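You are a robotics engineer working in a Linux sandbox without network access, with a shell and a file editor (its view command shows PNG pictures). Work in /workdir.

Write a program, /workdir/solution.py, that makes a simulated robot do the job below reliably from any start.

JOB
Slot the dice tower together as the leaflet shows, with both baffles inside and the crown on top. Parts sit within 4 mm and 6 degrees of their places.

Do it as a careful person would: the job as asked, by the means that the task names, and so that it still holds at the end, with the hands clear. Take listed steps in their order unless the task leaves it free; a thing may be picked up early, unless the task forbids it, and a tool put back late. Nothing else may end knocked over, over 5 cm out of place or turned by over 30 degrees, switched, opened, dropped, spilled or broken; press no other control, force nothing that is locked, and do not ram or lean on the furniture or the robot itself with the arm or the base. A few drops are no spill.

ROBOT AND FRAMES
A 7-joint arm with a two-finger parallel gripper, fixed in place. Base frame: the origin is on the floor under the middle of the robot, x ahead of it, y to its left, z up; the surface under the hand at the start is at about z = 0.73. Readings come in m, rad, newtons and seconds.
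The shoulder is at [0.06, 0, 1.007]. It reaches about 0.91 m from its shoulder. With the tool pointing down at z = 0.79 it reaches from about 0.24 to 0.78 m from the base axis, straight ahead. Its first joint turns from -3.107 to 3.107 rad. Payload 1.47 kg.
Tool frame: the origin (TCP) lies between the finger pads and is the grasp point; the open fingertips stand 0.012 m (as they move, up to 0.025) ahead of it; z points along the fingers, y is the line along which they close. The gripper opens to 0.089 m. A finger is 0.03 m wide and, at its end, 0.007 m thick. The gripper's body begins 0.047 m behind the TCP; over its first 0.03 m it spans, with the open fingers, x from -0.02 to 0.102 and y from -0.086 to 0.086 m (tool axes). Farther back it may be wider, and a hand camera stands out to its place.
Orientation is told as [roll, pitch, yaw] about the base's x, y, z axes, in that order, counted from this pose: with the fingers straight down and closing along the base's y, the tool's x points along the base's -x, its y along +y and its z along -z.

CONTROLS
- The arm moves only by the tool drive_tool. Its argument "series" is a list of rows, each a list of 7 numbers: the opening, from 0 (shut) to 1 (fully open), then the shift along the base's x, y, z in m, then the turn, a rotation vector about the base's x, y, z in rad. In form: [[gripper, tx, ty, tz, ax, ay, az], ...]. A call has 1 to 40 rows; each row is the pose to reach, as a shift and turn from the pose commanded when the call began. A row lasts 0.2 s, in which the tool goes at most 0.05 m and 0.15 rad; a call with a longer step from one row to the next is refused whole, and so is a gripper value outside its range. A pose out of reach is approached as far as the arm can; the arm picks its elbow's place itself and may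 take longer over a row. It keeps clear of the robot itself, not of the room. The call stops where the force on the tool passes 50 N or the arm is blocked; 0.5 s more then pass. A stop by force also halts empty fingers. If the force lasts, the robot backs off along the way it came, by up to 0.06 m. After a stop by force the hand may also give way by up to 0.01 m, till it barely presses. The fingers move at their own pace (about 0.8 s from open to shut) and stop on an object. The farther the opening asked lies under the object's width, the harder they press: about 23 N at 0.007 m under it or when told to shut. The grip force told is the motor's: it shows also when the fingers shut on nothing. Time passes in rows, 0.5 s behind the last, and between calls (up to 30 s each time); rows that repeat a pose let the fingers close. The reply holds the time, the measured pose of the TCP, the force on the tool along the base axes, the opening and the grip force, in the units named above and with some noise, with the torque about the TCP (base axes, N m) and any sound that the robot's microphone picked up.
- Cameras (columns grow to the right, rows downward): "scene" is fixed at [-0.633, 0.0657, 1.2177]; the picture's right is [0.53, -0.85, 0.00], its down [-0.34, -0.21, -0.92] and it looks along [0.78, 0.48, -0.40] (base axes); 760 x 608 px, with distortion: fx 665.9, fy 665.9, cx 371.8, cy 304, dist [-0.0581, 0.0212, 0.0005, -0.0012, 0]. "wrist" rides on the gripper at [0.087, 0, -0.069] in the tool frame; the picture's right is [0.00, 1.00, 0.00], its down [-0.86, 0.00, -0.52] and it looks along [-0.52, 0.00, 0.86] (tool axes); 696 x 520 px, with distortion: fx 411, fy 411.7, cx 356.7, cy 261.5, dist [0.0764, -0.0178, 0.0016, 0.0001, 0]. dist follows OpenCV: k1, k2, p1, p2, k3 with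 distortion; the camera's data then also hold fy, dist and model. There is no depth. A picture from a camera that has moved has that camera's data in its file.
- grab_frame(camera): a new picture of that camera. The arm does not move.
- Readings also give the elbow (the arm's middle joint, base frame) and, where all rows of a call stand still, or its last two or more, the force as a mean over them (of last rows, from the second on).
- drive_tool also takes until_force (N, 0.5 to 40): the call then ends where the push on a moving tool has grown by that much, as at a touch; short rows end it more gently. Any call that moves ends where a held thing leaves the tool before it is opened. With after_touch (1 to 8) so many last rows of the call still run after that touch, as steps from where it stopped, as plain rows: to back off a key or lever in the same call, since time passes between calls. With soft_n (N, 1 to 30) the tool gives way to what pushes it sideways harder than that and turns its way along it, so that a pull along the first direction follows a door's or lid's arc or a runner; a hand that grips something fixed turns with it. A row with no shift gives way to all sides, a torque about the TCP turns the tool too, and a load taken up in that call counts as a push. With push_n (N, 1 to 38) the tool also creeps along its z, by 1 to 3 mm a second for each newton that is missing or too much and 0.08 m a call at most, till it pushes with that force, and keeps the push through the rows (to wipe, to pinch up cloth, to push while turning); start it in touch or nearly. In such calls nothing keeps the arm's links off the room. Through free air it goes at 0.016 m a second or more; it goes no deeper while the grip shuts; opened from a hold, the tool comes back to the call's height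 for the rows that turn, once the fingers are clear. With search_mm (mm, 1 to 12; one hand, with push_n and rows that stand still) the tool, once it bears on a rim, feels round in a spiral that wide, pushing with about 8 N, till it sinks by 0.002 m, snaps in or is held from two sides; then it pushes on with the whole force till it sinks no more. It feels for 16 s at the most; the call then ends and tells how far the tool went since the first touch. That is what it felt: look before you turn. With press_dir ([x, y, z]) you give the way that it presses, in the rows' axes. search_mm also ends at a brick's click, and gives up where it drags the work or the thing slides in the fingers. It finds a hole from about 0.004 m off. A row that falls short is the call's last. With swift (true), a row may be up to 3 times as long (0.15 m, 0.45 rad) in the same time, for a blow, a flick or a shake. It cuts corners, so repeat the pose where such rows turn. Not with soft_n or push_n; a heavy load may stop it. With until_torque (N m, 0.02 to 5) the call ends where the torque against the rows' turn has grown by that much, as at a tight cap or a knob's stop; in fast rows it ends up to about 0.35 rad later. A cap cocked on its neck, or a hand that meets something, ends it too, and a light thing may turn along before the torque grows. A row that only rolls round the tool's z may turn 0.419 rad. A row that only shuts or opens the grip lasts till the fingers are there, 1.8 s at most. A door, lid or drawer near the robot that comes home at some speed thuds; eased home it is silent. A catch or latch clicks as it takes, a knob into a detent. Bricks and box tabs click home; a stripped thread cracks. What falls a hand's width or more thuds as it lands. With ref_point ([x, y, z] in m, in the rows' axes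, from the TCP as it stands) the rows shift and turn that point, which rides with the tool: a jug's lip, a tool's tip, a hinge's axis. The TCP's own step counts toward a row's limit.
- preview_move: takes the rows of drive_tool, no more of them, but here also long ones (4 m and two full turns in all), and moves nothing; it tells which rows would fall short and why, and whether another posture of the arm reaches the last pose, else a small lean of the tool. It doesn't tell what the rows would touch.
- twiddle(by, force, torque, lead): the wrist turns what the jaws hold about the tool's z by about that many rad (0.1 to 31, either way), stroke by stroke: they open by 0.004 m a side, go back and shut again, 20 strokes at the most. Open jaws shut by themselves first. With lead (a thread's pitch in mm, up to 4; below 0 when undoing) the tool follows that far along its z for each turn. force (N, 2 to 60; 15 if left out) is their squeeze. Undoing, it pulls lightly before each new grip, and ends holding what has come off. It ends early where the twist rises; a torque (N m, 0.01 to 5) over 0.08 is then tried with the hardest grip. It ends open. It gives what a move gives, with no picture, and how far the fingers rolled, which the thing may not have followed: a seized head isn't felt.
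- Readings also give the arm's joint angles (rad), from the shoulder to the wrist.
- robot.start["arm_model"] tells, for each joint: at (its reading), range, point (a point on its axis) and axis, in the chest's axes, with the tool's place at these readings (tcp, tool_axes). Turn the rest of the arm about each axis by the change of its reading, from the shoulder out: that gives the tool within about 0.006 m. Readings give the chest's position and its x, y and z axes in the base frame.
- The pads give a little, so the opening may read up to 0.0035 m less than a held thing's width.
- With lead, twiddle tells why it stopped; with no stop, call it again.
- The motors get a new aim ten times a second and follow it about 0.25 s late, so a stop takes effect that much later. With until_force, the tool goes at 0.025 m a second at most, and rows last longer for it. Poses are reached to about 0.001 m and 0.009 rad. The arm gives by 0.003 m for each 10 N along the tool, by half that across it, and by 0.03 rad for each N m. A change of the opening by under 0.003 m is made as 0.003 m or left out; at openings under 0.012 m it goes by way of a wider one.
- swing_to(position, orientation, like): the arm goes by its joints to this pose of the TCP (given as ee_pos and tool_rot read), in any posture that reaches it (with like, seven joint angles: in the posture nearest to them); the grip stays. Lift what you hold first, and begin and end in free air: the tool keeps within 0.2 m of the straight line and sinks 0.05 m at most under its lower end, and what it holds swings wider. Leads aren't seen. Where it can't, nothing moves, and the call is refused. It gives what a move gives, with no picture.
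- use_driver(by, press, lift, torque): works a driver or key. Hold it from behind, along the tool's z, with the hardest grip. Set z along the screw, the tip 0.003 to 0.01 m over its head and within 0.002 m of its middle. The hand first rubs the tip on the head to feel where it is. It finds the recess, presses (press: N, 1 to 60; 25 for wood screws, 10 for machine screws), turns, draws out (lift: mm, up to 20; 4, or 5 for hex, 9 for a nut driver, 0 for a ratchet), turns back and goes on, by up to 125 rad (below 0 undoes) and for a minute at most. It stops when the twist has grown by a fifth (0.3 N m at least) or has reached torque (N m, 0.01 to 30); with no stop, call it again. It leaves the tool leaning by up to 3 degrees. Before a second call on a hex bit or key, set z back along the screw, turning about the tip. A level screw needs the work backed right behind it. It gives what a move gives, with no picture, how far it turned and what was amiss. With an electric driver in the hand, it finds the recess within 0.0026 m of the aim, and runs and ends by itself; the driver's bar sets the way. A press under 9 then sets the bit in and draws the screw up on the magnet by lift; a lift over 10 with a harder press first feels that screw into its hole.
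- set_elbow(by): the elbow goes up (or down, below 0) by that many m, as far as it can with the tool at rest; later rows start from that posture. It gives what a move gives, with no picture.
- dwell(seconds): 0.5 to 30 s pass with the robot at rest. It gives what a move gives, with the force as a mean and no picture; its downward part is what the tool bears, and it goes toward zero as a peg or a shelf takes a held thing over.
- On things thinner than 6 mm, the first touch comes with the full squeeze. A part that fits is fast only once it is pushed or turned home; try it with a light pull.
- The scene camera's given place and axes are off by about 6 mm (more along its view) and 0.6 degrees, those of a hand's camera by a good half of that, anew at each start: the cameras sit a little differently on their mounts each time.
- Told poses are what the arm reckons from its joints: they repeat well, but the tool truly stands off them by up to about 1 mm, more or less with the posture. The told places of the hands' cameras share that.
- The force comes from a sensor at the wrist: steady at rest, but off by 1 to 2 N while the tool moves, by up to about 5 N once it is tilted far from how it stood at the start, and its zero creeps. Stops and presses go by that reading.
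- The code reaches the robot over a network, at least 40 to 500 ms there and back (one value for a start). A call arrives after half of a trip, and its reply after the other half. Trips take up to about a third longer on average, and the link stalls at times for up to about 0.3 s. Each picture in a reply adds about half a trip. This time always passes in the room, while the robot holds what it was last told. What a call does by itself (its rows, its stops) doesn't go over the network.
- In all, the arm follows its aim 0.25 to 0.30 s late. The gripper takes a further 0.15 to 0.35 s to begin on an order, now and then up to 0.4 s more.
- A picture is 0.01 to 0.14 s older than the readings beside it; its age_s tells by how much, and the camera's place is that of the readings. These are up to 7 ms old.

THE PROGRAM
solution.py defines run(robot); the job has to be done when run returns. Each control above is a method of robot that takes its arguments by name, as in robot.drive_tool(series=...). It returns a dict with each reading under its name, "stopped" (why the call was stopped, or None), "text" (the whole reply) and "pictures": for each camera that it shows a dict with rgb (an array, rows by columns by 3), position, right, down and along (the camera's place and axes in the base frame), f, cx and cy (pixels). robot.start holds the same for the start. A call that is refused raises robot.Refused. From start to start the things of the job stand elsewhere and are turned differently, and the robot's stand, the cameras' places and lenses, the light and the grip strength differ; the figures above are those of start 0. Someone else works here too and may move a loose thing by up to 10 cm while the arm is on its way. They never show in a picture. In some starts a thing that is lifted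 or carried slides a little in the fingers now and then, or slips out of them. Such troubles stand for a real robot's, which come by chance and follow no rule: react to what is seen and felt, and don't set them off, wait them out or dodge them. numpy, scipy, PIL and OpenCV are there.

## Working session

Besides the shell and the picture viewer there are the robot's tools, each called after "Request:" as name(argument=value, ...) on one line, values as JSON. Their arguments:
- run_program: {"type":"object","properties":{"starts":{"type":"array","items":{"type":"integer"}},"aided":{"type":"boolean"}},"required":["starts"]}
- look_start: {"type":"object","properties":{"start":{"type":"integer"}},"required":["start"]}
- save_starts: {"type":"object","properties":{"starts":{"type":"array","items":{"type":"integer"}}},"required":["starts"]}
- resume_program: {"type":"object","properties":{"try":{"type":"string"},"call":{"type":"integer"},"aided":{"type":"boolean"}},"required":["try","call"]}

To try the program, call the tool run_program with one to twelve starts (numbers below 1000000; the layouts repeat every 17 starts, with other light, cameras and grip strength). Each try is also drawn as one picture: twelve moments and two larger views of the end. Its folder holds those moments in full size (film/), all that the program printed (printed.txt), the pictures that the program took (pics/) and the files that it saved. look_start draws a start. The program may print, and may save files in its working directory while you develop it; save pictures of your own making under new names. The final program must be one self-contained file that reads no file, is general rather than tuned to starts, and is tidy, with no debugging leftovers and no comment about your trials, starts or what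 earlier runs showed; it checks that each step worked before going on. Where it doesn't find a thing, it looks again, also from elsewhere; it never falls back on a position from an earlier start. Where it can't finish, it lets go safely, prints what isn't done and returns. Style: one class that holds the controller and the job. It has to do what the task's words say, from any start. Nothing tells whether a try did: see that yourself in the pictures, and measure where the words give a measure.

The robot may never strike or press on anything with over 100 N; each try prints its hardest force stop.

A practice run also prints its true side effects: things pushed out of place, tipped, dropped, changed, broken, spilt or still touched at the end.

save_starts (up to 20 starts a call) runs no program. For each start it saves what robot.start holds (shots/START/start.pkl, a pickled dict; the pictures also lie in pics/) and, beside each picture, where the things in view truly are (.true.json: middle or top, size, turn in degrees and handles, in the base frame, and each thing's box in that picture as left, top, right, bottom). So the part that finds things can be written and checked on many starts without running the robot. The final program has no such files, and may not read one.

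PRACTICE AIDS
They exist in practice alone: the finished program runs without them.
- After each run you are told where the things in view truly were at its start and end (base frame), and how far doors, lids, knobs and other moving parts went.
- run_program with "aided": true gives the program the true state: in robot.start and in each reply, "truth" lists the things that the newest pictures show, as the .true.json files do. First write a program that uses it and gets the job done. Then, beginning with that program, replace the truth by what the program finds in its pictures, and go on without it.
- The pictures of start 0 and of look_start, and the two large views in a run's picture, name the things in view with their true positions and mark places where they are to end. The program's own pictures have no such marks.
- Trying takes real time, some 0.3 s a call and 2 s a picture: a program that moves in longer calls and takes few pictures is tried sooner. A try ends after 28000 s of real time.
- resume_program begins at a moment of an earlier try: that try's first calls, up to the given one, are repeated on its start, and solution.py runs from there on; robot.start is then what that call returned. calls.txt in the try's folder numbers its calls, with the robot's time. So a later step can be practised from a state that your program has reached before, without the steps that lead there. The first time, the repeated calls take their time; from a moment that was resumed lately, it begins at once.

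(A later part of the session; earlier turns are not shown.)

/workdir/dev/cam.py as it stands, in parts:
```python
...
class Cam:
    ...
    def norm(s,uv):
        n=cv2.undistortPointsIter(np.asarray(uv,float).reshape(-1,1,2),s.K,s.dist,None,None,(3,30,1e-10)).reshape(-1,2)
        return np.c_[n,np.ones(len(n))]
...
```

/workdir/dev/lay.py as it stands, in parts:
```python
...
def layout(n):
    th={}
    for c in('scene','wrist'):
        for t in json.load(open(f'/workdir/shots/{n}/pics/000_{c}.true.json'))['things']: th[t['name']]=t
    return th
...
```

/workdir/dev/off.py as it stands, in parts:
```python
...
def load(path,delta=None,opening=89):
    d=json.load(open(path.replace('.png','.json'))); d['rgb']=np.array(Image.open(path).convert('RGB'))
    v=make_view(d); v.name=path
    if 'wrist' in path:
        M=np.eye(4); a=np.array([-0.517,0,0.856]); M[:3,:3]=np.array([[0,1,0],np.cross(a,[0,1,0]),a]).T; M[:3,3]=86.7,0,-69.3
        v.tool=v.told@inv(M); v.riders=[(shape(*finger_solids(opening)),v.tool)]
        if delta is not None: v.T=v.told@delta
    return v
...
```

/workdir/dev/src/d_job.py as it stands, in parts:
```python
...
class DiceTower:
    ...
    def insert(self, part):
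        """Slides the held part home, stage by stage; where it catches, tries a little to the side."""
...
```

```bash
cd /workdir/dev; for f in sub.py lg.sh fv.py fw.py off.py mock.py lay.py mont.py x2.py; do echo "=== $f"; cat $f; done; ls /workdir /workdir/runs /workdir/shots; ls /workdir/runs/011_start3 /workdir/runs/011_start3/film
```

```text
=== sub.py
def sub(f,*pairs):
    f='/workdir/dev/src/'+f; s=open(f).read()
    for a,b in pairs:
        assert s.count(a)>=1,(f,a); s=s.replace(a,b)
    open(f,'w').write(s)
=== lg.sh
#!/bin/bash
# lg.sh RUN [from-pattern] [to-pattern]
f=$(ls -d /workdir/runs/$1* | head -1)/log.txt
grep -v "find crown\|find base" $f | sed 's/stopped in row \([0-9]*\): the force on the tool changed.*/TOUCH row \1/' | sed -n "/${2:-.}/,/${3:-zzzz}/p" | cut -c1-${W:-170}
=== fv.py
# view saved fits: fv.py RUN k [k...]   (k = fit index; append r to redo the fit with the present code)
import pickle,os
exec(open('/workdir/dev/off.py').read())
SH={'board':board_shape(),'base':base_shape(),'crown':crown_shape(),'blue end panel':panel_shape(187),'red end panel':panel_shape(135),'leaflet':shape(block(-330,330,220,450,0,130))}
for a in('left','right'): SH[a+' side wall']=wall_shape()
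for a in('upper','lower'): SH[a+' baffle']=baffle_shape()
_c={}
def pic(run,w):
    files=sorted(glob.glob(run+'/pics/*_wrist.json'))
    if 'told' in w:
        d=[norm(np.array(json.load(open(f))['position'])*1e3-w['told'][:3,3])+1e-3*abs(i-w['n']) for i,f in enumerate(files)]
    else: d=[norm(np.array(json.load(open(f))['position'])*1e3-(w['T']@inv(_c[run]['err']))[:3,3]) for f in files]
    return files[int(np.argmin(d))].replace('.json','.png')
def getfit(run,k):
    run=glob.glob(f'/workdir/runs/{run}*')[0]
    if run not in _c: _c[run]=pickle.load(open(run+'/fits.pkl','rb'))
    f=dict(_c[run]['fits'][k]); V=[]
    for w in f['views']:
        v=load(pic(run,w)); v.T=w['T']; v.tool=w['tool']; v.riders=w['riders']; V.append(v)
    f['views']=V
    for key in('parts','others'): f[key]=[(SH[n],T) for n,T in f[key] if n]
    return f
if __name__=='__main__':
    ims=[]
    for k in sys.argv[2:]:
        f=getfit(sys.argv[1],int(k.rstrip('r'))); M=f['motion']
        if k.endswith('r'):
            r=fit(f['parts'],f['frame'],f['views'],f['spread'],f['others'],**f['kw']); M=r.motion
            print(k,round(r.share,2),r.count,np.round(step_of(inv(f['frame'])@M@f['frame']),2))
        for v in f['views']: ims.append(overlay(v,[(s,M@T) for s,T in f['parts']],f['others'],sc=3,crop=True))
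    n=len(ims); sheet(ims,'/workdir/pics/a.png',*((n,900,800) if n<=2 else (3,640,600) if n!=4 else (2,850,640)))
=== fw.py
# whole-picture overlays: fw.py RUN k+k k+k ...  (fits joined by + share a picture)
exec(open('/workdir/dev/fv.py').read().split("if __name__")[0])
ims=[]
for ks in sys.argv[2:]:
    F=[getfit(sys.argv[1],int(k)) for k in ks.split('+')]
    parts=[(s,f['motion']@T) for f in F for s,T in f['parts']]
    for v in F[0]['views']:
        im=overlay(v,parts,sc=2,gamma=0.6); cv2.putText(im,ks,(10,40),0,1.4,(255,255,0),3); ims.append(im)
n=len(ims); sheet(ims,'/workdir/pics/a.png',*((n,1000,747) if n<=2 else (2,900,672) if n<=4 else (3,660,493)))
=== off.py
import sys, json, glob, time, numpy as np, cv2
from PIL import Image
G={}
for f in ('a_geom','b_vision','c_arm'): exec(compile(open(f'/workdir/dev/src/{f}.py').read(),f,'exec'),globals())
def load(path,delta=None,opening=89):
    d=json.load(open(path.replace('.png','.json'))); d['rgb']=np.array(Image.open(path).convert('RGB'))
    v=make_view(d); v.name=path
    if 'wrist' in path:
        M=np.eye(4); a=np.array([-0.517,0,0.856]); M[:3,:3]=np.array([[0,1,0],np.cross(a,[0,1,0]),a]).T; M[:3,3]=86.7,0,-69.3
        v.tool=v.told@inv(M); v.riders=[(shape(*finger_solids(opening)),v.tool)]
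        if delta is not None: v.T=v.told@delta
    return v
def overlay(v,parts,others=(),sc=2,crop=False,gamma=0.75):
    im=cv2.resize((255*(v.rgb/255.)**gamma).astype(np.uint8),None,fx=sc,fy=sc,interpolation=cv2.INTER_CUBIC)
    bl=[*parts,*others]; U=[]
    for f,T in parts:
        P=carry(T,f.points); uv=project(v,P[visible(v,P,bl)]); U.append(uv)
        for u in uv: cv2.circle(im,(int((u[0]+.5)*sc),int((u[1]+.5)*sc)),1,(0,255,255),-1)
    U=np.vstack(U)
    if crop and len(U):
        lo=(U.min(0)*sc-40).clip(0).astype(int); hi=(U.max(0)*sc+40).astype(int); im=im[lo[1]:hi[1],lo[0]:hi[0]]
    return im
def sheet(ims,out,cols=2,w=980,h=735):
    T=[]
    for im in ims:
        s=min(w/im.shape[1],h/im.shape[0]); im=cv2.resize(im,None,fx=s,fy=s,interpolation=cv2.INTER_AREA)
        W=np.zeros((h,w,3),np.uint8); W[:im.shape[0],:im.shape[1]]=im[:h,:w]; T.append(W)
    while len(T)%cols: T.append(np.zeros_like(T[0]))
    Image.fromarray(np.vstack([np.hstack(T[i:i+cols]) for i in range(0,len(T),cols)])).save(out)
def show(T): return np.round(np.r_[T[:3,3],Rotation.from_matrix(T[:3,:3]).as_euler('ZYX',degrees=True)],2).tolist()
=== mock.py
import sys,pickle,time; sys.path.insert(0,'/workdir/dev')
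for f in ('a_geom','b_vision','c_arm','d_job'): exec(compile(open(f'/workdir/dev/src/{f}.py').read(),f,'exec'),globals())
from lay import layout
class Bot:
    def __init__(s,n):
        s.start=pickle.load(open(f'/workdir/shots/{n}/start.pkl','rb')); s.T=told_tool(s.start); s.w=.089; s.rows=0; s.calls=0; s.minreach=99; s.pics=0; s.job=None
        s.M=inv(s.T)@make_view(s.start['pictures']['wrist']).told
    def rep(s): return {'ee_pos':s.T[:3,3]/1e3,'tool_rot':Rotation.from_matrix(s.T[:3,:3]@DOWN).as_euler('xyz'),'width':s.w,'stopped':None,'joint angles':[0]*7,'ft_force':[0,0,0],'wrist_torque':[0,0,0],'text':''}
    def drive_tool(s,series,**k):
        S=np.array(series); assert len(S)<=40; s.rows+=len(S); s.calls+=1
        P=np.vstack([np.zeros(7),S]); assert norm(np.diff(P[:,1:4],axis=0),axis=1).max()<=.05
        R=Rotation.from_rotvec(P[:,4:]); assert (R[1:]*R[:-1].inv()).magnitude().max()<=.15,(R[1:]*R[:-1].inv()).magnitude().max()
        T=s.T.copy(); T[:3,3]+=S[-1,1:4]*1e3; T[:3,:3]=R[-1].as_matrix()@T[:3,:3]; s.T=T; s.minreach=min(s.minreach,reach_margin(T))
        s.w=S[-1,0]*.089 if S[-1,0]>0 else (.065 if s.w>.06 else .006)
        return s.rep()
    def grab_frame(s,camera):
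        s.pics+=1; C=s.T@s.M; p=dict(s.start['pictures']['wrist']); p.update(position=C[:3,3]/1e3,right=C[:3,0],down=C[:3,1],along=C[:3,2]); return {'pictures':{'wrist':p}}
def fit(parts,*a,**k): return SimpleNamespace(motion=np.eye(4),share=1,count=500)
def hand_eye(v): return np.eye(4),1000
def truth(n):
    th=layout(n); P=lambda t,z=739:pose(t['centre'][0]*1e3,t['centre'][1]*1e3,z,t['yaw'])
    B=P(th['green felt board']) if 'green felt board' in th else (P(th['red end panel'])@pose(-215,-10) if 'red end panel' in th else P(th['blue end panel'])@pose(215,-10))
    return B,(P(th['dice tower base']) if 'dice tower base' in th else B@pose(0,55)),(P(th['tower crown']) if 'tower crown' in th else B@pose(0,-110,0,20))
def go(n,verbose=False,B=None):
    B,Tb,Tc=B or truth(n); bot=Bot(n); job=DiceTower(bot); global best_places
    job.rough_board=lambda v:B[:3,3]; best_places=lambda *a:[(1,B)]
    def find(t,v): t.T=Tb if t is job.base else Tc
    job.find=find; cg=job.choose_grip; G=[]
    def choose(t,*a):
        r=cg(t,*a); G.append(round(np.degrees(np.arccos(-r[0][2,2])))); return r
    job.choose_grip=choose; t=time.time()
    try: getattr(job,'main',job.build)(); res='ok'
    except Setback as e:
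        res=str(e)+' '+str([p.name for p in job.parts if p.placed][-1:])
        if verbose: raise
    f=lambda T:np.round([*(inv(B)@T)[:2,3],heading((inv(B)@T)[:3,0])]).astype(int).tolist()
    print(n,res,'base',f(Tb),'->',f(job.base.T),'crown',f(Tc),'ease %.0f'%job.building_ease(job.base.T) if res!='ok' else '','leans',G,'rows',bot.rows,'calls',bot.calls,'pics',bot.pics,'reach %.0f cpu %.0f'%(bot.minreach,time.time()-t),flush=True)
if __name__=='__main__':
    for n in (map(int,sys.argv[1:]) if sys.argv[1:] else range(17)): go(n,len(sys.argv)==2)
=== lay.py
import json,numpy as np
def layout(n):
    th={}
    for c in('scene','wrist'):
        for t in json.load(open(f'/workdir/shots/{n}/pics/000_{c}.true.json'))['things']: th[t['name']]=t
    return th
if __name__=='__main__':
    for n in range(17):
        th=layout(n); print(n,[(k[:12],[round(c*1e3) for c in t['centre']],t['yaw'],t['tilt']) for k,t in th.items() if k.split()[-1] in('board','base','crown','panel')])
=== mont.py
import sys
from PIL import Image, ImageDraw
def mont(files,out,cols=3,scale=1.0):
    ims=[Image.open(f).convert('RGB') for f in files]
    w=int(max(i.width for i in ims)*scale); h=int(max(i.height for i in ims)*scale)
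    W=Image.new('RGB',(cols*w,((len(ims)+cols-1)//cols)*h))
    for k,(i,f) in enumerate(zip(ims,files)):
        i=i.resize((int(i.width*scale),int(i.height*scale)),Image.LANCZOS)
        ImageDraw.Draw(i).text((4,4),f.split('/')[-1],fill=(255,255,0))
        W.paste(i,((k%cols)*w,(k//cols)*h))
    W.save(out)
if __name__=='__main__':
    mont(sys.argv[4:],sys.argv[1],int(sys.argv[2]),float(sys.argv[3]))
=== x2.py
def _main(self):
    self.opening=0
    self.glide(self.tool@pose(z=-60),30)
    R=self.robot.r; cmd=self.tool[:3,3].copy(); T0=self.tool; out=[]
    def go(d,rows=1,still=0,**k):
        nonlocal cmd
        ser=[[0,*(np.array(d)*(i+1)/rows/1e3),0,0,0] for i in range(rows)]; ser+=[ser[-1]]*still
        self.reply=R.drive_tool(series=ser,**k); cmd=cmd+d
        e=np.r_[self.tool[:3,3]-cmd,Rotation.from_matrix(self.tool[:3,:3]@T0[:3,:3].T).as_rotvec(degrees=True)]
        _p(d,rows,still,k,e.round(2).tolist())
    for d,n in (([0,0,0],4),([0,0,-.2],6),([0,0,-.5],6),([0,0,-1],6),([0,0,2],6),([0.3,0,0],5),([0,-.3,0],5),([0,0,5],4)):
        for _ in range(n): go(d)
    for _ in range(5): go([0,0,-2],4,4)
    for _ in range(5): go([0,0,-2],2,0,until_force=8)
    for _ in range(3): go([0,0,0],5)
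    for _ in range(3):
        self.reply=R.dwell(seconds=1.0); _p('dwell',(self.tool[:3,3]-cmd).round(2))
    _p(self.reply['text'])
DiceTower.main=_main
_init=DiceTower.__init__
def _i(self,robot):
    robot.start=dict(robot.start); robot.start['pictures']=robot.r.grab_frame(camera='wrist')['pictures']; _init(self,robot)
DiceTower.__init__=_i
/workdir:
dev
pics
runs
shots
solution.py
start0

/workdir/runs:
002_start12
003_start7
004_start12
005_start11
006_start11
006_start3
006_start8
007_start16
008_start3
009_start3
010_start3
011_start3

/workdir/shots:
0
1
10
11
12
13
14
15
16
2
3
4
5
6
7
8
9
/workdir/runs/011_start3:
calls.txt
film
film.png
fits.pkl
log.txt
pics
printed.txt
solution.py

/workdir/runs/011_start3/film:
00_0s.png
01_23s.png
02_43s.png
03_86s.png
04_108s.png
05_130s.png
06_161s.png
07_193s.png
08_238s.png
09_304s.png
10_364s.png
11_406s.png
```

View /workdir/start0/pics/000_scene.png

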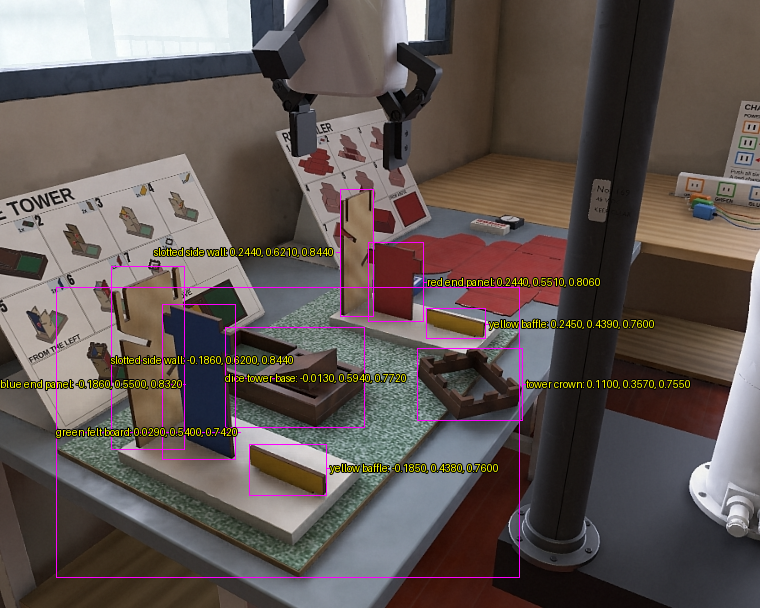

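```bash
cd /workdir/dev; ./lg.sh 011 | sed -n 1,400p | cut -c1-150 | tail -n 190
```

```text
   truth [('slotted sid', 125, 560, 882, 166.0, 0)]
    fit47 measure_load left sid v[17] share 0.71 n 178 step [0.03 0.01 -0.01 0.02 0.01 -0.02]
    fit48 align base v[17] share 0.76 n 620 step [0.01 0.14 0.01 0.01 0.03 -0.05]
  #57 t181 3  [125.6 560.1 983.4] F[-0.2 -0.2 -0.9] w5.9 J[0.8 0.4 0.8 1.6 -0.3 1.3 1.9] sw64  
  #58 t186 23 7 [125.1 559.3 957.1] F[-0.2 -0.2 0.2] w5.9 J[0.8 0.4 0.8 1.7 -0.3 1.2 1.9] sw66  
     arrived [-0.1, 0.7, 0.02, 0.09, 0.22, 0.23]
  #59 t188 2 7 [125.7 560.8 957.4] F[0.6 -0.5 0.3] w5.9 J[0.8 0.4 0.8 1.6 -0.3 1.2 1.9] sw67  
     arrived [0.11, -0.9, -0.28, -0.31, 0.1, 0.23]
> let_go cpu 26
  #60 t190 3  [125.6 560.6 957.4] F[-0.1 -0.1 -0.1] w18.2 J[0.8 0.4 0.8 1.6 -0.3 1.2 1.9] sw67  
  #61 t193 11  [125.9 560.7 1002.3] F[0.1 -0.3 -0.6] w18.2 J[0.8 0.4 0.8 1.5 -0.3 1.3 1.9] sw60  
> inspect_tower cpu 26
  #62 t197 12  [168.5 443.0 1037.5] F[-0.1 -0.5 -0.5] w18.2 J[0.5 -0.2 0.7 2.1 0.3 1.2 2.1] sw-43  
   truth [('slotted sid', 125, 559, 856, 166.0, 0)]
  #64 t202 20  [202.5 561.1 1038.2] F[-0.1 -0.4 -0.5] w18.2 J[0.8 0.6 0.8 1.1 -0.3 1.6 1.1] sw63  
    fit49 inspect_tower base v[18 19] share 0.77 n 1378 step [-0.01 -0.24 0.11 0.03 0.09 0.01]
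    fit50 inspect_tower left sid v[18 19] share 0.79 n 633 step [1.08 1.02 0.62 -0.17 0.12 0.03]
      board [61.7, 480.6, 738.6, -0.4, 0.1, 0.1]
      base [61.1, 536.0, 739.7, 165.8, -0.3, 0.0]
      left side wall [1.1, 1.0, 0.6, -0.2, 0.1, 0.0]
      crown [47.0, 340.8, 738.8, 9.1, 0.0, 0.4]
> set_part right side wall cpu 27
> choose_grip right side wall cpu 27
     grasp [0.0, 0.0, -4.0, 180.0, 0.0, -0.0] goal [106.1, 484.5, 961.4, 165.8, -0.3, 0.0]
  #66 t206 6  [100.6 559.6 1097.1] F[0.1 -0.3 -0.1] w18.2 J[0.9 0.4 0.9 1.2 -0.3 1.6 1.3] sw55  
  #67 t208 swing_to  [100.8 559.2 1097.2] F[0.1 0.2 0.0] w18.2 J[1.5 0.3 0.1 1.3 -0.0 1.6 1.1] sw3  
> take right side wall cpu 27
  #68 t209 3  [101.0 559.2 1096.9] F[0.0 -0.3 -0.4] w18.2 J[1.4 0.3 0.1 1.3 -0.0 1.6 1.1] sw4  
  #69 t217 32  [277.6 559.3 999.3] F[0.0 -0.1 -0.2] w18.2 J[1.0 0.5 0.3 1.4 -0.1 1.3 -1.9] sw23  
   truth [('red mailer ', 513, 402, 731, None, None), ('red mailer ', 551, 402, 731, None, None), ('red mailer ', 562, 494, 731, None, None), ('red ma
    fit51 take right si v[20] share 0.88 n 186 step [0.73 -0.43 0.02 -0.06 -0.02 -0.06]
  #71 t219 4  [278.1 558.3 985.8] F[0.0 -0.1 -0.2] w18.2 J[1.0 0.5 0.3 1.4 -0.1 1.3 -1.9] sw23  
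  #72 t222 10 5 [278.1 558.7 944.3] F[0.0 -0.2 0.0] w18.2 J[1.0 0.5 0.3 1.5 -0.1 1.2 -1.9] sw26  
     arrived [0.21, 0.34, 0.09, 0.11, 0.11, -0.19]
  #73 t224 3  [278.1 558.7 944.5] F[0.2 -0.2 -0.3] w5.9 J[1.0 0.5 0.3 1.5 -0.1 1.2 -1.9] sw26  
  #74 t227 10  [278.1 558.6 974.7] F[0.1 -0.3 -1.0] w5.9 J[1.0 0.5 0.3 1.4 -0.1 1.3 -1.9] sw25  
   truth [('slotted sid', 278, 559, 874, 0.0, 0)]
    fit52 measure_load right si v[21] share 0.76 n 178 step [-0.67 0.25 -0.11 0.01 0.01 -0.07]
  #76 t238 27  [239.5 510.5 1063.6] F[-0.1 -0.4 -0.8] w5.9 J[1.1 0.2 0.1 1.5 -0.0 1.4 -0.2] sw6  
  #77 t245 27  [107.6 484.4 1027.3] F[0.1 -0.2 -1.0] w5.9 J[1.3 0.0 0.2 1.8 0.0 1.3 1.7] sw1  
> insert right side wall cpu 31
> align right side wall cpu 31
   truth [('slotted sid', 106, 485, 921, 166.0, 0)]
    fit53 measure_load right si v[22] share 0.56 n 178 step [1.69 0.0 3.16 0.0 -0.2 -0.05]
    fit54 align base v[22] share 0.78 n 505 step [0.33 -0.0 -0.08 0.01 0.03 0.0]
  #79 t248 5  [105.3 485.8 1023.0] F[0.1 -0.1 -0.9] w5.9 J[1.3 0.0 0.2 1.8 -0.0 1.3 1.7] sw2  
  #80 t254 27 7 [105.2 485.8 992.4] F[0.2 -0.2 -0.8] w5.9 J[1.3 0.0 0.2 1.9 -0.0 1.2 1.7] sw3  
     arrived [0.03, -0.77, 0.01, -0.29, -0.01, -0.14]
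  #81 t256 4 7 [104.8 484.8 986.4] F[-0.2 -0.2 -0.9] w5.9 J[1.3 0.0 0.2 1.9 -0.0 1.2 1.7] sw2  
     arrived [-0.08, 0.3, 0.01, 0.34, -0.01, 0.49]
> align right side wall cpu 31
   truth [('slotted sid', 104, 486, 880, 165.0, 0)]
    fit55 measure_load right si v[23] share 0.72 n 177 step [-1.29 0.02 2.79 -0.08 0.3 -0.09]
    fit56 align base v[23] share 0.83 n 469 step [-0.04 -0.15 0.07 -0.0 0.02 -0.01]
  #83 t259 4  [106.2 484.5 989.5] F[0.0 -0.2 -1.1] w5.9 J[1.3 0.0 0.2 1.9 0.0 1.2 1.7] sw2  
  #84 t262 23 7 [107.1 485.3 980.0] F[0.1 -0.7 -0.6] w5.9 J[1.3 0.1 0.2 1.9 -0.0 1.2 1.7] sw3 TOUCH row 13
     NOT ARRIVED [0.63, -0.63, -16.74, -0.19, -0.13, 0.27]
  #85 t264 6  [105.7 484.4 990.0] F[0.3 -0.1 -1.2] w5.9 J[1.3 0.0 0.2 1.9 0.0 1.2 1.7] sw2  
> align right side wall cpu 31
   truth [('slotted sid', 104, 484, 883, 166.0, 0)]
    fit57 measure_load right si v[24] share 0.72 n 177 step [-0.03 -0.04 0.01 -0.03 0.18 0.06]
    fit58 align base v[24] share 0.80 n 501 step [0.23 0.32 0.19 -0.0 0.01 -0.04]
  #87 t267 3  [105.7 484.3 989.9] F[0.4 -0.2 -0.9] w5.9 J[1.3 0.0 0.2 1.9 0.0 1.2 1.7] sw2  
  #88 t272 24 7 [105.8 484.0 963.3] F[0.2 -0.3 -0.7] w5.9 J[1.3 0.1 0.2 2.0 -0.0 1.1 1.7] sw3  
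     arrived [-0.04, 0.59, 0.16, 0.23, -0.01, -0.11]
  #89 t274 2 7 [105.8 484.1 963.5] F[0.0 -0.6 -0.5] w5.9 J[1.3 0.1 0.2 2.0 -0.0 1.1 1.7] sw3  
     arrived [-0.06, 0.49, -0.04, 0.23, -0.01, -0.11]
> let_go cpu 32
  #90 t276 3  [105.8 484.3 963.7] F[0.0 -0.5 -0.3] w18.2 J[1.3 0.1 0.2 2.0 -0.0 1.1 1.7] sw3  
  #91 t279 11  [105.5 484.4 1009.0] F[0.3 -0.2 -0.2] w18.2 J[1.3 0.0 0.2 1.9 0.0 1.2 1.7] sw1  
> inspect_tower cpu 32
  #92 t283 12  [168.0 442.9 1038.1] F[-0.3 -0.5 -0.5] w18.2 J[1.1 -0.2 0.1 2.1 0.2 1.1 2.2] sw-7  
   truth [('slotted sid', 105, 484, 856, 166.0, 0), ('slotted sid', 125, 560, 856, 166.0, 0)]
  #94 t289 20  [201.9 561.0 1038.9] F[-0.1 -0.6 -0.5] w18.2 J[1.2 0.5 0.2 1.2 0.1 1.6 0.9] sw11  
    fit59 inspect_tower base v[25 26] share 0.81 n 975 step [-0.26 -0.31 0.13 -0.0 0.03 0.02]
    fit60 inspect_tower left sid v[25 26] share 0.75 n 598 step [1.08 1.09 0.32 -0.19 0.14 0.09]
    fit61 inspect_tower right si v[25 26] share 0.78 n 626 step [0.98 0.72 0.34 -0.23 0.1 -0.06]
    fit62 measure_walls left sid+right si v[25 26] share 0.81 n 1233 step [0.39 0.14 0.49 -0.2 0.15 -0.02]
      board [61.7, 480.6, 738.6, -0.4, 0.1, 0.1]
      base [61.2, 536.1, 740.0, 165.8, -0.2, 0.0]
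      left side wall [1.1, 1.1, 0.3, -0.2, 0.1, 0.1]
      right side wall [1.0, 0.7, 0.3, -0.2, 0.1, -0.1]
      crown [47.0, 340.8, 738.8, 9.1, 0.0, 0.4]
> set_part upper baffle cpu 32
> choose_grip upper baffle cpu 32
     grasp [0.0, 0.0, 3.0, 180.0, 0.0, -0.0] goal [142.3, 515.0, 900.1, -104.3, 0.2, -55.1]
> take upper baffle cpu 32
  #96 t292 3  [201.9 560.9 1038.9] F[-0.2 -0.6 -0.6] w18.2 J[1.2 0.5 0.2 1.2 0.1 1.6 0.9] sw11  
  #97 t298 28  [276.4 377.3 837.8] F[0.1 -0.1 -0.2] w18.2 J[1.1 0.1 -0.0 2.4 0.0 0.7 2.6] sw-0  
   truth [('red mailer ', 562, 311, 731, None, None)]
    fit63 take upper ba v[27] share 0.91 n 88 step [0.26 -0.37 0.08 0.01 -0.0 -0.04]
  #99 t301 4  [276.4 377.5 825.6] F[0.1 0.0 -0.2] w18.2 J[1.1 0.1 -0.0 2.4 0.0 0.7 2.6] sw-0  
  #100 t304 10 5 [276.6 377.1 783.2] F[0.2 0.2 -0.2] w18.2 J[1.1 0.2 -0.0 2.4 0.0 0.5 2.6] sw0  
     arrived [0.12, -0.18, 0.07, 0.09, -0.05, -0.06]
  #101 t306 3  [276.8 377.0 783.4] F[1.0 -0.2 -0.3] w5.9 J[1.1 0.2 -0.0 2.4 0.0 0.5 2.6] sw0  
  #102 t309 10  [276.4 377.3 813.0] F[0.2 -0.2 -0.4] w5.9 J[1.1 0.1 -0.0 2.4 0.0 0.6 2.6] sw-0  
   truth [('slotted sid', 124, 559, 856, 166.0, 0), ('yellow baff', 277, 376, 771, 0.0, 1)]
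    fit64 measure_load upper ba v[28] share 0.45 n 75 step [0.36 0.33 1.03 0.27 -0.12 -0.21]
  #104 t317 30  [210.5 401.0 903.3] F[-1.1 -0.9 -1.0] w6.3 J[0.9 0.0 0.1 2.2 0.5 1.1 1.0] sw-1  
  #105 t324 29  [213.3 496.3 952.2] F[-1.9 -2.1 -0.9] w5.9 J[0.8 0.4 0.2 1.7 0.8 1.5 -0.7] sw14  
> insert upper baffle cpu 33
> align upper baffle cpu 33
   truth [('slotted sid', 106, 487, 856, 166.0, 2), ('yellow baff', 179, 508, 929, 167.0, 60)]
    fit65 measure_load upper ba v[29] share 0.40 n 73 step [3.88 0.22 1.0 0.05 -1.78 0.07]
    fit66 align left sid+right si v[29] share 0.58 n 636 step [0.29 0.7 -0.62 -0.03 0.07 -0.12]
  #107 t327 6  [207.4 497.9 946.6] F[-1.8 -2.0 -1.1] w5.9 J[0.8 0.4 0.2 1.7 0.8 1.5 -0.7] sw14  
  #108 t333 22 7 [188.2 502.2 932.5] F[-1.4 -2.3 -1.5] w5.9 J[0.8 0.4 0.2 1.8 0.8 1.4 -0.7] sw15  
     arrived [-0.24, 0.31, -0.21, -0.13, -0.23, -0.03]
  #109 t334 2 7 [188.3 502.2 932.5] F[-1.6 -2.1 -1.8] w5.9 J[0.8 0.4 0.2 1.8 0.8 1.4 -0.7] sw15  
     arrived [-0.22, 0.36, -0.29, -0.13, -0.14, 0.04]
> align upper baffle cpu 33
   truth [('slotted sid', 104, 484, 856, 166.0, 1), ('slotted sid', 125, 562, 856, 166.0, 2), ('yellow baff', 154, 514, 909, 167.0, 60)]
    fit67 measure_load upper ba v[30] share 0.29 n 73 step [3.6 -0.03 2.52 0.0 -1.02 -0.06]
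    fit68 align left sid+right si v[30] share 0.32 n 607 step [-0.26 -0.35 0.14 0.03 0.02 0.11]
  #111 t336 3  [187.2 502.3 932.4] F[-1.4 -2.4 -1.4] w5.9 J[0.8 0.4 0.2 1.8 0.8 1.4 -0.7] sw14  
  #112 t342 26 7 [164.1 508.0 916.0] F[-1.3 -2.7 -1.1] w5.9 J[0.8 0.4 0.2 1.8 0.8 1.3 -0.7] sw16  
     arrived [-0.64, -0.33, -0.45, 0.04, 0.09, -0.29]
  #113 t345 10 7 [158.8 510.7 912.7] F[-1.2 -2.2 -0.8] w5.9 J[0.8 0.4 0.2 1.8 0.9 1.3 -0.7] sw17 TOUCH row 6
     NOT ARRIVED [0.68, -0.86, -17.8, 0.16, 0.09, -0.29]
  #114 t349 16  [187.8 502.1 932.0] F[-1.9 -2.2 -0.6] w5.9 J[0.8 0.4 0.2 1.8 0.8 1.4 -0.7] sw17  
> align upper baffle cpu 34
   truth [('slotted sid', 106, 484, 856, 166.0, 0), ('yellow baff', 154, 511, 907, 165.0, 55)]
    fit69 measure_load upper ba v[31] share 0.38 n 73 step [1.46 0.17 0.89 0.21 -0.05 0.13]
    fit70 align left sid+right si v[31] share 0.61 n 594 step [-0.14 0.51 0.7 0.06 0.02 0.04]
  #116 t351 3  [189.2 501.3 932.8] F[-1.9 -2.3 -1.2] w5.9 J[0.8 0.4 0.2 1.8 0.8 1.4 -0.7] sw16  
     arrived [-0.98, 0.29, -0.66, -0.19, -0.15, 0.07]
  #117 t358 27 7 [164.8 508.7 915.6] F[-1.8 -2.2 -1.2] w5.9 J[0.8 0.4 0.2 1.8 0.8 1.3 -0.7] sw18  
     arrived [0.08, -0.2, 0.07, -0.19, -0.15, 0.07]
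  #118 t360 9 7 [159.8 509.9 912.2] F[-1.4 -2.3 -0.4] w5.9 J[0.8 0.4 0.2 1.8 0.8 1.3 -0.7] sw17 TOUCH row 5
     NOT ARRIVED [0.03, -0.27, -17.76, -0.19, 0.12, -0.01]
  #119 t364 16  [188.9 502.1 932.0] F[-2.0 -2.1 -0.6] w5.9 J[0.8 0.4 0.2 1.8 0.8 1.4 -0.7] sw17  
> align upper baffle cpu 34
   truth [('yellow baff', 155, 512, 908, 165.0, 55)]
    fit71 measure_load upper ba v[32] share 0.40 n 72 step [7.6 -0.02 3.23 0.13 0.28 -0.28]
    fit72 align left sid+right si v[32] share 0.69 n 596 step [0.19 0.14 -0.45 -0.1 0.13 0.05]
  #121 t366 3  [188.3 500.6 932.0] F[-2.3 -2.1 -0.9] w5.9 J[0.8 0.4 0.2 1.8 0.8 1.4 -0.7] sw17  
  #122 t373 27 7 [164.6 507.3 915.1] F[-1.4 -1.7 -0.9] w5.9 J[0.8 0.4 0.2 1.8 0.8 1.3 -0.7] sw19  
     arrived [0.13, 0.11, -0.22, 0.11, -0.15, 0.22]
  #123 t375 10 7 [160.1 509.5 912.0] F[-1.3 -2.5 -0.4] w5.9 J[0.8 0.4 0.2 1.8 0.8 1.3 -0.7] sw18 TOUCH row 6
     NOT ARRIVED [-0.04, -0.06, -18.42, 0.11, -0.15, 0.22]
  #124 t379 16  [187.9 500.3 931.6] F[-2.1 -1.9 -0.9] w5.9 J[0.8 0.4 0.2 1.8 0.8 1.4 -0.7] sw18  
> align upper baffle cpu 34
   truth [('slotted sid', 124, 560, 856, 166.0, 0), ('yellow baff', 154, 510, 907, 166.0, 56)]
    fit73 measure_load upper ba v[33] share 0.48 n 73 step [-1.64 0.19 -0.81 0.21 0.19 0.18]
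    fit74 align left sid+right si v[33] share 0.57 n 617 step [0.01 -0.11 0.06 0.02 -0.06 0.0]
  #126 t382 4  [188.2 505.0 931.6] F[-1.8 -2.0 -0.9] w5.9 J[0.8 0.4 0.2 1.8 0.8 1.4 -0.7] sw19  
  #127 t388 26 7 [164.6 511.2 914.8] F[-1.7 -2.0 -0.8] w5.9 J[0.8 0.4 0.2 1.8 0.8 1.3 -0.7] sw20  
     arrived [-0.19, 0.16, -0.0, 0.0, -0.11, -0.09]
  #128 t390 10 7 [160.6 512.7 912.1] F[-1.4 -2.2 -0.3] w5.9 J[0.8 0.4 0.3 1.8 0.8 1.3 -0.7] sw20 TOUCH row 5
     NOT ARRIVED [1.43, 0.11, -18.97, 0.0, -0.04, -0.18]
  #129 t394 16  [188.3 504.8 932.0] F[-1.9 -2.2 -1.3] w5.9 J[0.8 0.4 0.2 1.8 0.8 1.4 -0.7] sw20  
> align upper baffle cpu 34
   truth [('yellow baff', 154, 514, 908, 166.0, 56)]
    fit75 measure_load upper ba v[34] share 0.53 n 72 step [0.36 0.03 -1.14 0.07 -0.62 -0.0]
    fit76 align left sid+right si v[34] share 0.71 n 589 step [-0.05 -0.25 0.19 0.02 -0.1 0.01]
  #131 t397 3  [187.8 503.2 931.3] F[-2.3 -1.9 0.6] w5.9 J[0.8 0.4 0.2 1.8 0.8 1.4 -0.7] sw19  
  #132 t402 27 7 [171.6 508.3 919.8] F[-1.2 -2.6 2.1] w5.9 J[0.8 0.4 0.3 1.8 0.8 1.3 -0.7] sw20 TOUCH row 21
     NOT ARRIVED [0.42, -0.47, -9.98, 0.15, -0.02, 0.06]
  #133 t405 10  [187.9 502.2 929.9] F[-1.7 -2.0 -1.1] w0.0 J[0.8 0.4 0.2 1.8 0.8 1.4 -0.7] sw20 stopped in row 10: the held thing left the tool; the c
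!! SETBACK the upper baffle slipped out of the fingers
Traceback (most recent call last):
  File "solution.py", line 1066, in run
    try: getattr(job,'main',job.build)()
         ~~~~~~~~~~~~~~~~~~~~~~~~~~~~~^^
  File "solution.py", line 982, in build
    self.set_part(part)
    ~~~~~~~~~~~~~^^^^^^
  File "solution.py", line 1044, in g
    r=f(self,*a,**k)
  File "solution.py", line 973, in set_part
    self.insert(part)
    ~~~~~~~~~~~^^^^^^
  File "solution.py", line 1044, in g
    r=f(self,*a,**k)
  File "solution.py", line 955, in insert
    self.glide(aim(stage, aside), 20)
    ~~~~~~~~~~^^^^^^^^^^^^^^^^^^^^^^^
  File "solution.py", line 645, in glide
    return self.drive(np.array([*tools, goal]), **limits)
           ~~~~~~~~~~^^^^^^^^^^^^^^^^^^^^^^^^^^^^^^^^^^^^
  File "solution.py", line 1056, in _d
    r=_drive(self,tools,**k); e=step_of(inv(tools[-1])@self.tool)
  File "solution.py", line 632, in drive
    self.check_load()
    ~~~~~~~~~~~~~~~^^
  File "solution.py", line 640, in check_load
    raise Setback(f"the {lost.name} slipped out of the fingers")
<run_path>.Setback: the upper baffle slipped out of the fingers

   truth [('slotted sid', 125, 561, 856, 166.0, 1), ('yellow baff', 127, 520, 887, 166.0, 55)]
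```

View /workdir/runs/011_start3/film.png

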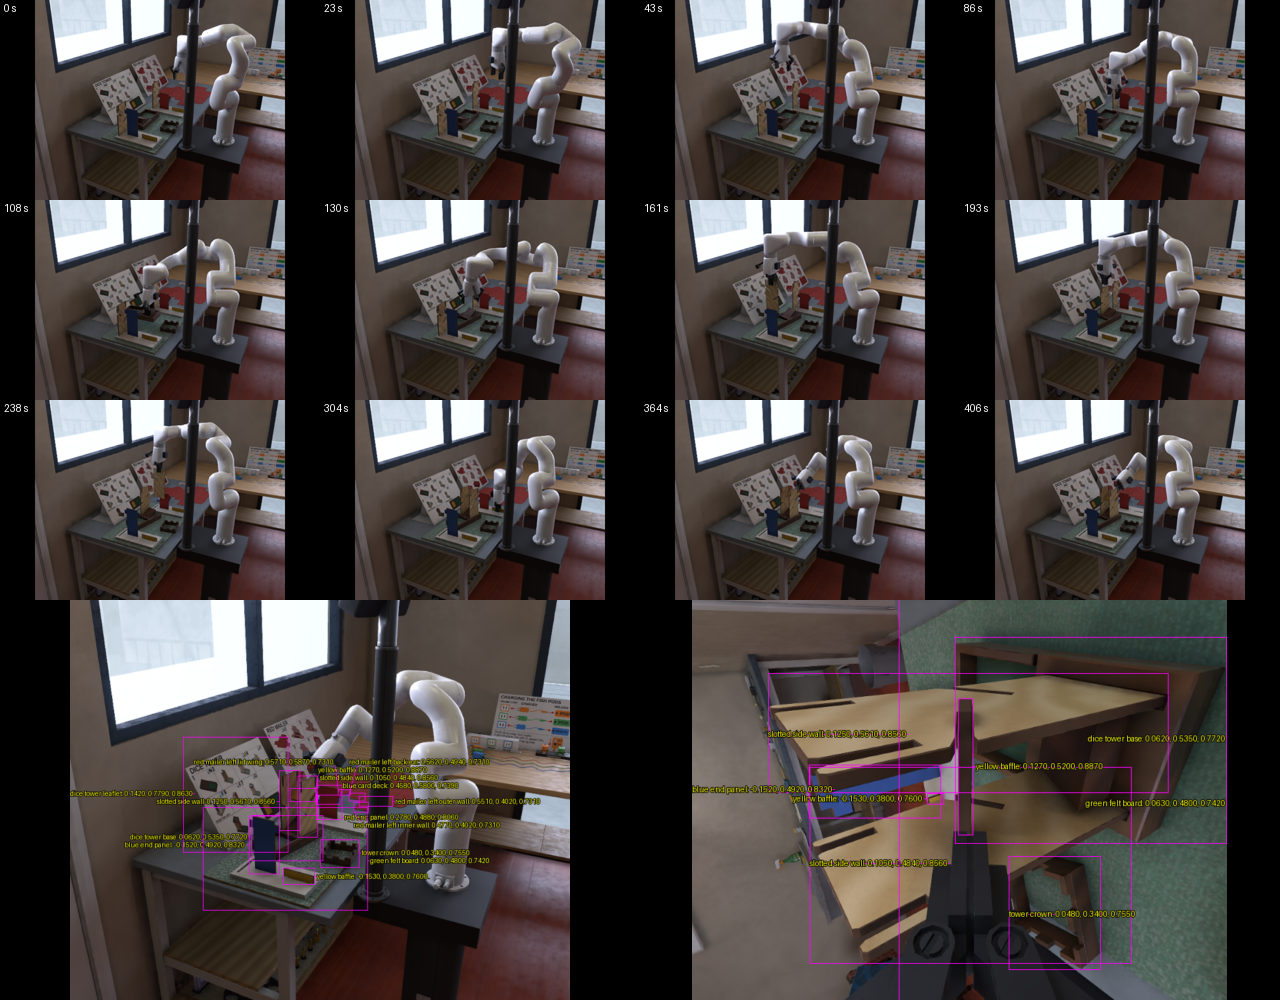

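```bash
cd /workdir/runs/011_start3; ls pics | head -20; ls pics | wc -l; head -12 calls.txt; tail -3 calls.txt; cat printed.txt | tail; cat pics/000_scene.json; python3 - <<'E'
import json,glob
f=sorted(glob.glob('pics/*wrist.json'))[5]; print(f, open(f).read()[:900])
E
```

```text
000_scene.json
000_scene.png
000_wrist.json
000_wrist.png
004_wrist.json
004_wrist.png
009_wrist.json
009_wrist.png
012_wrist.json
012_wrist.png
017_wrist.json
017_wrist.png
022_wrist.json
022_wrist.png
025_wrist.json
025_wrist.png
028_wrist.json
028_wrist.png
031_wrist.json
031_wrist.png
76
1 1.5 s drive_tool
2 10.4 s drive_tool
3 10.8 s grab_frame
4 13.8 s drive_tool
5 15.8 s swing_to
6 19.6 s drive_tool
7 20.1 s grab_frame
8 23.2 s drive_tool
9 23.7 s grab_frame
10 30.2 s drive_tool
11 36.1 s drive_tool
12 36.6 s grab_frame
133 405.0 s drive_tool
134 405.4 s grab_frame
135 406.1 s grab_frame
k); e=step_of(inv(tools[-1])@self.tool)
  File "solution.py", line 632, in drive
    self.check_load()
    ~~~~~~~~~~~~~~~^^
  File "solution.py", line 640, in check_load
    raise Setback(f"the {lost.name} slipped out of the fingers")
<run_path>.Setback: the upper baffle slipped out of the fingers

cpu 34 calls 135 pics 36
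{"position": [-1.2649, -0.2241, 1.5314], "right": [0.4421, -0.897, 0.0], "down": [-0.3447, -0.1699, -0.9232], "along": [0.8281, 0.4081, -0.3843], "f": 776.4, "cx": 371.8, "cy": 304.0, "fy": 776.3, "dist": [-0.0581, 0.0212, 0.0005, -0.0012, 0], "model": "radial", "age_s": 0.035}pics/022_wrist.json {"position": [-0.189, 0.4733, 1.1666], "right": [-0.0489, 0.9988, 0.0007], "down": [0.9492, 0.0463, 0.3114], "along": [0.3109, 0.0159, -0.9503], "f": 411.0, "cx": 356.7, "cy": 261.5, "fy": 411.7, "dist": [0.0764, -0.0178, 0.0016, 0.0001, 0], "model": "radial", "age_s": 0.02}
```

```bash
cd /workdir; python3 - <<'E'
import json,glob,sys,numpy as np
sys.path.insert(0,'dev')
from lay import layout
for n in range(17):
    d=json.load(open(f'shots/{n}/pics/000_scene.json')); th=layout(n)
    b=th.get('green felt board') or th.get('dice tower base')
    v=np.array(b['centre'])-d['position']
    print(n,d['position'],d['f'],'dist %.2f heading %.0f elev %.0f mm/px %.2f'%(np.linalg.norm(v),np.degrees(np.arctan2(v[1],v[0])),np.degrees(np.arcsin(-v[2]/np.linalg.norm(v))),np.linalg.norm(v)*1e3/d['f']), b['centre'],b['yaw'])
E
ls runs/011_start3/pics | grep png | tr '\n' ' '; grep -c grab runs/011_start3/calls.txt
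```

```text
0 [-0.633, 0.0657, 1.2177] 665.9 dist 0.94 heading 36 elev 30 mm/px 1.42 [0.029, 0.54, 0.742] 0.0
1 [0.638, -0.0697, 1.0683] 776.4 dist 0.93 heading 131 elev 20 mm/px 1.20 [0.065, 0.59, 0.742] 0.0
2 [0.5518, -0.0475, 1.1107] 776.4 dist 0.92 heading 130 elev 24 mm/px 1.18 [0.008, 0.595, 0.742] 0.0
3 [-1.2649, -0.2241, 1.5314] 776.4 dist 1.70 heading 28 elev 28 mm/px 2.19 [0.063, 0.48, 0.742] 0.0
4 [0.8882, 0.2574, 1.134] 690.3 dist 0.96 heading 156 elev 22 mm/px 1.39 [0.076, 0.615, 0.772] -176.0
5 [1.1183, 0.0608, 1.18] 776.4 dist 1.27 heading 152 elev 19 mm/px 1.64 [0.057, 0.637, 0.772] 0.0
6 [0.8502, 0.3358, 1.1536] 654.3 dist 0.90 heading 166 elev 27 mm/px 1.38 [0.072, 0.537, 0.742] 0.0
7 [0.7983, 0.2021, 1.2638] 776.4 dist 0.96 heading 154 elev 33 mm/px 1.24 [0.076, 0.56, 0.742] 0.0
8 [-0.7088, 0.1126, 1.1826] 776.4 dist 0.96 heading 27 elev 27 mm/px 1.24 [0.058, 0.495, 0.742] 0.0
9 [-0.6047, 0.1859, 1.2574] 698.8 dist 0.93 heading 23 elev 33 mm/px 1.34 [0.11, 0.496, 0.742] 1.0
10 [0.479, -0.3749, 1.1188] 765.7 dist 0.91 heading 96 elev 24 mm/px 1.19 [0.391, 0.45, 0.742] -45.0
11 [0.784, 0.0044, 1.161] 776.4 dist 0.92 heading 145 elev 27 mm/px 1.18 [0.118, 0.479, 0.742] -2.0
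12 [0.6597, 0.0374, 1.1957] 776.4 dist 0.94 heading 140 elev 29 mm/px 1.21 [0.028, 0.571, 0.742] -3.0
13 [1.0621, 0.1812, 1.2915] 776.4 dist 1.27 heading 156 elev 24 mm/px 1.63 [0.008, 0.65, 0.772] 0.0
14 [-0.7312, 0.1806, 1.0669] 668.2 dist 0.92 heading 20 elev 21 mm/px 1.38 [0.081, 0.469, 0.742] -5.0
15 [0.8582, 0.2533, 1.1501] 630.2 dist 0.92 heading 166 elev 26 mm/px 1.46 [0.056, 0.455, 0.742] -1.0
16 [0.7783, 0.3307, 1.1904] 638.8 dist 0.90 heading 169 elev 30 mm/px 1.41 [0.013, 0.476, 0.742] 0.0
000_scene.png 000_wrist.png 004_wrist.png 009_wrist.png 012_wrist.png 017_wrist.png 022_wrist.png 025_wrist.png 028_wrist.png 031_wrist.png 035_wrist.png 042_wrist.png 046_wrist.png 055_wrist.png 057_wrist.png 061_wrist.png 067_wrist.png 071_wrist.png 076_wrist.png 085_wrist.png 087_wrist.png 094_wrist.png 099_wrist.png 103_wrist.png 108_wrist.png 112_wrist.png 120_wrist.png 123_wrist.png 126_wrist.png 132_wrist.png 136_wrist.png 140_wrist.png 146_wrist.png 152_wrist.png 157_wrist.png 163_wrist.png 167_wrist.png 168_scene.png 36
```

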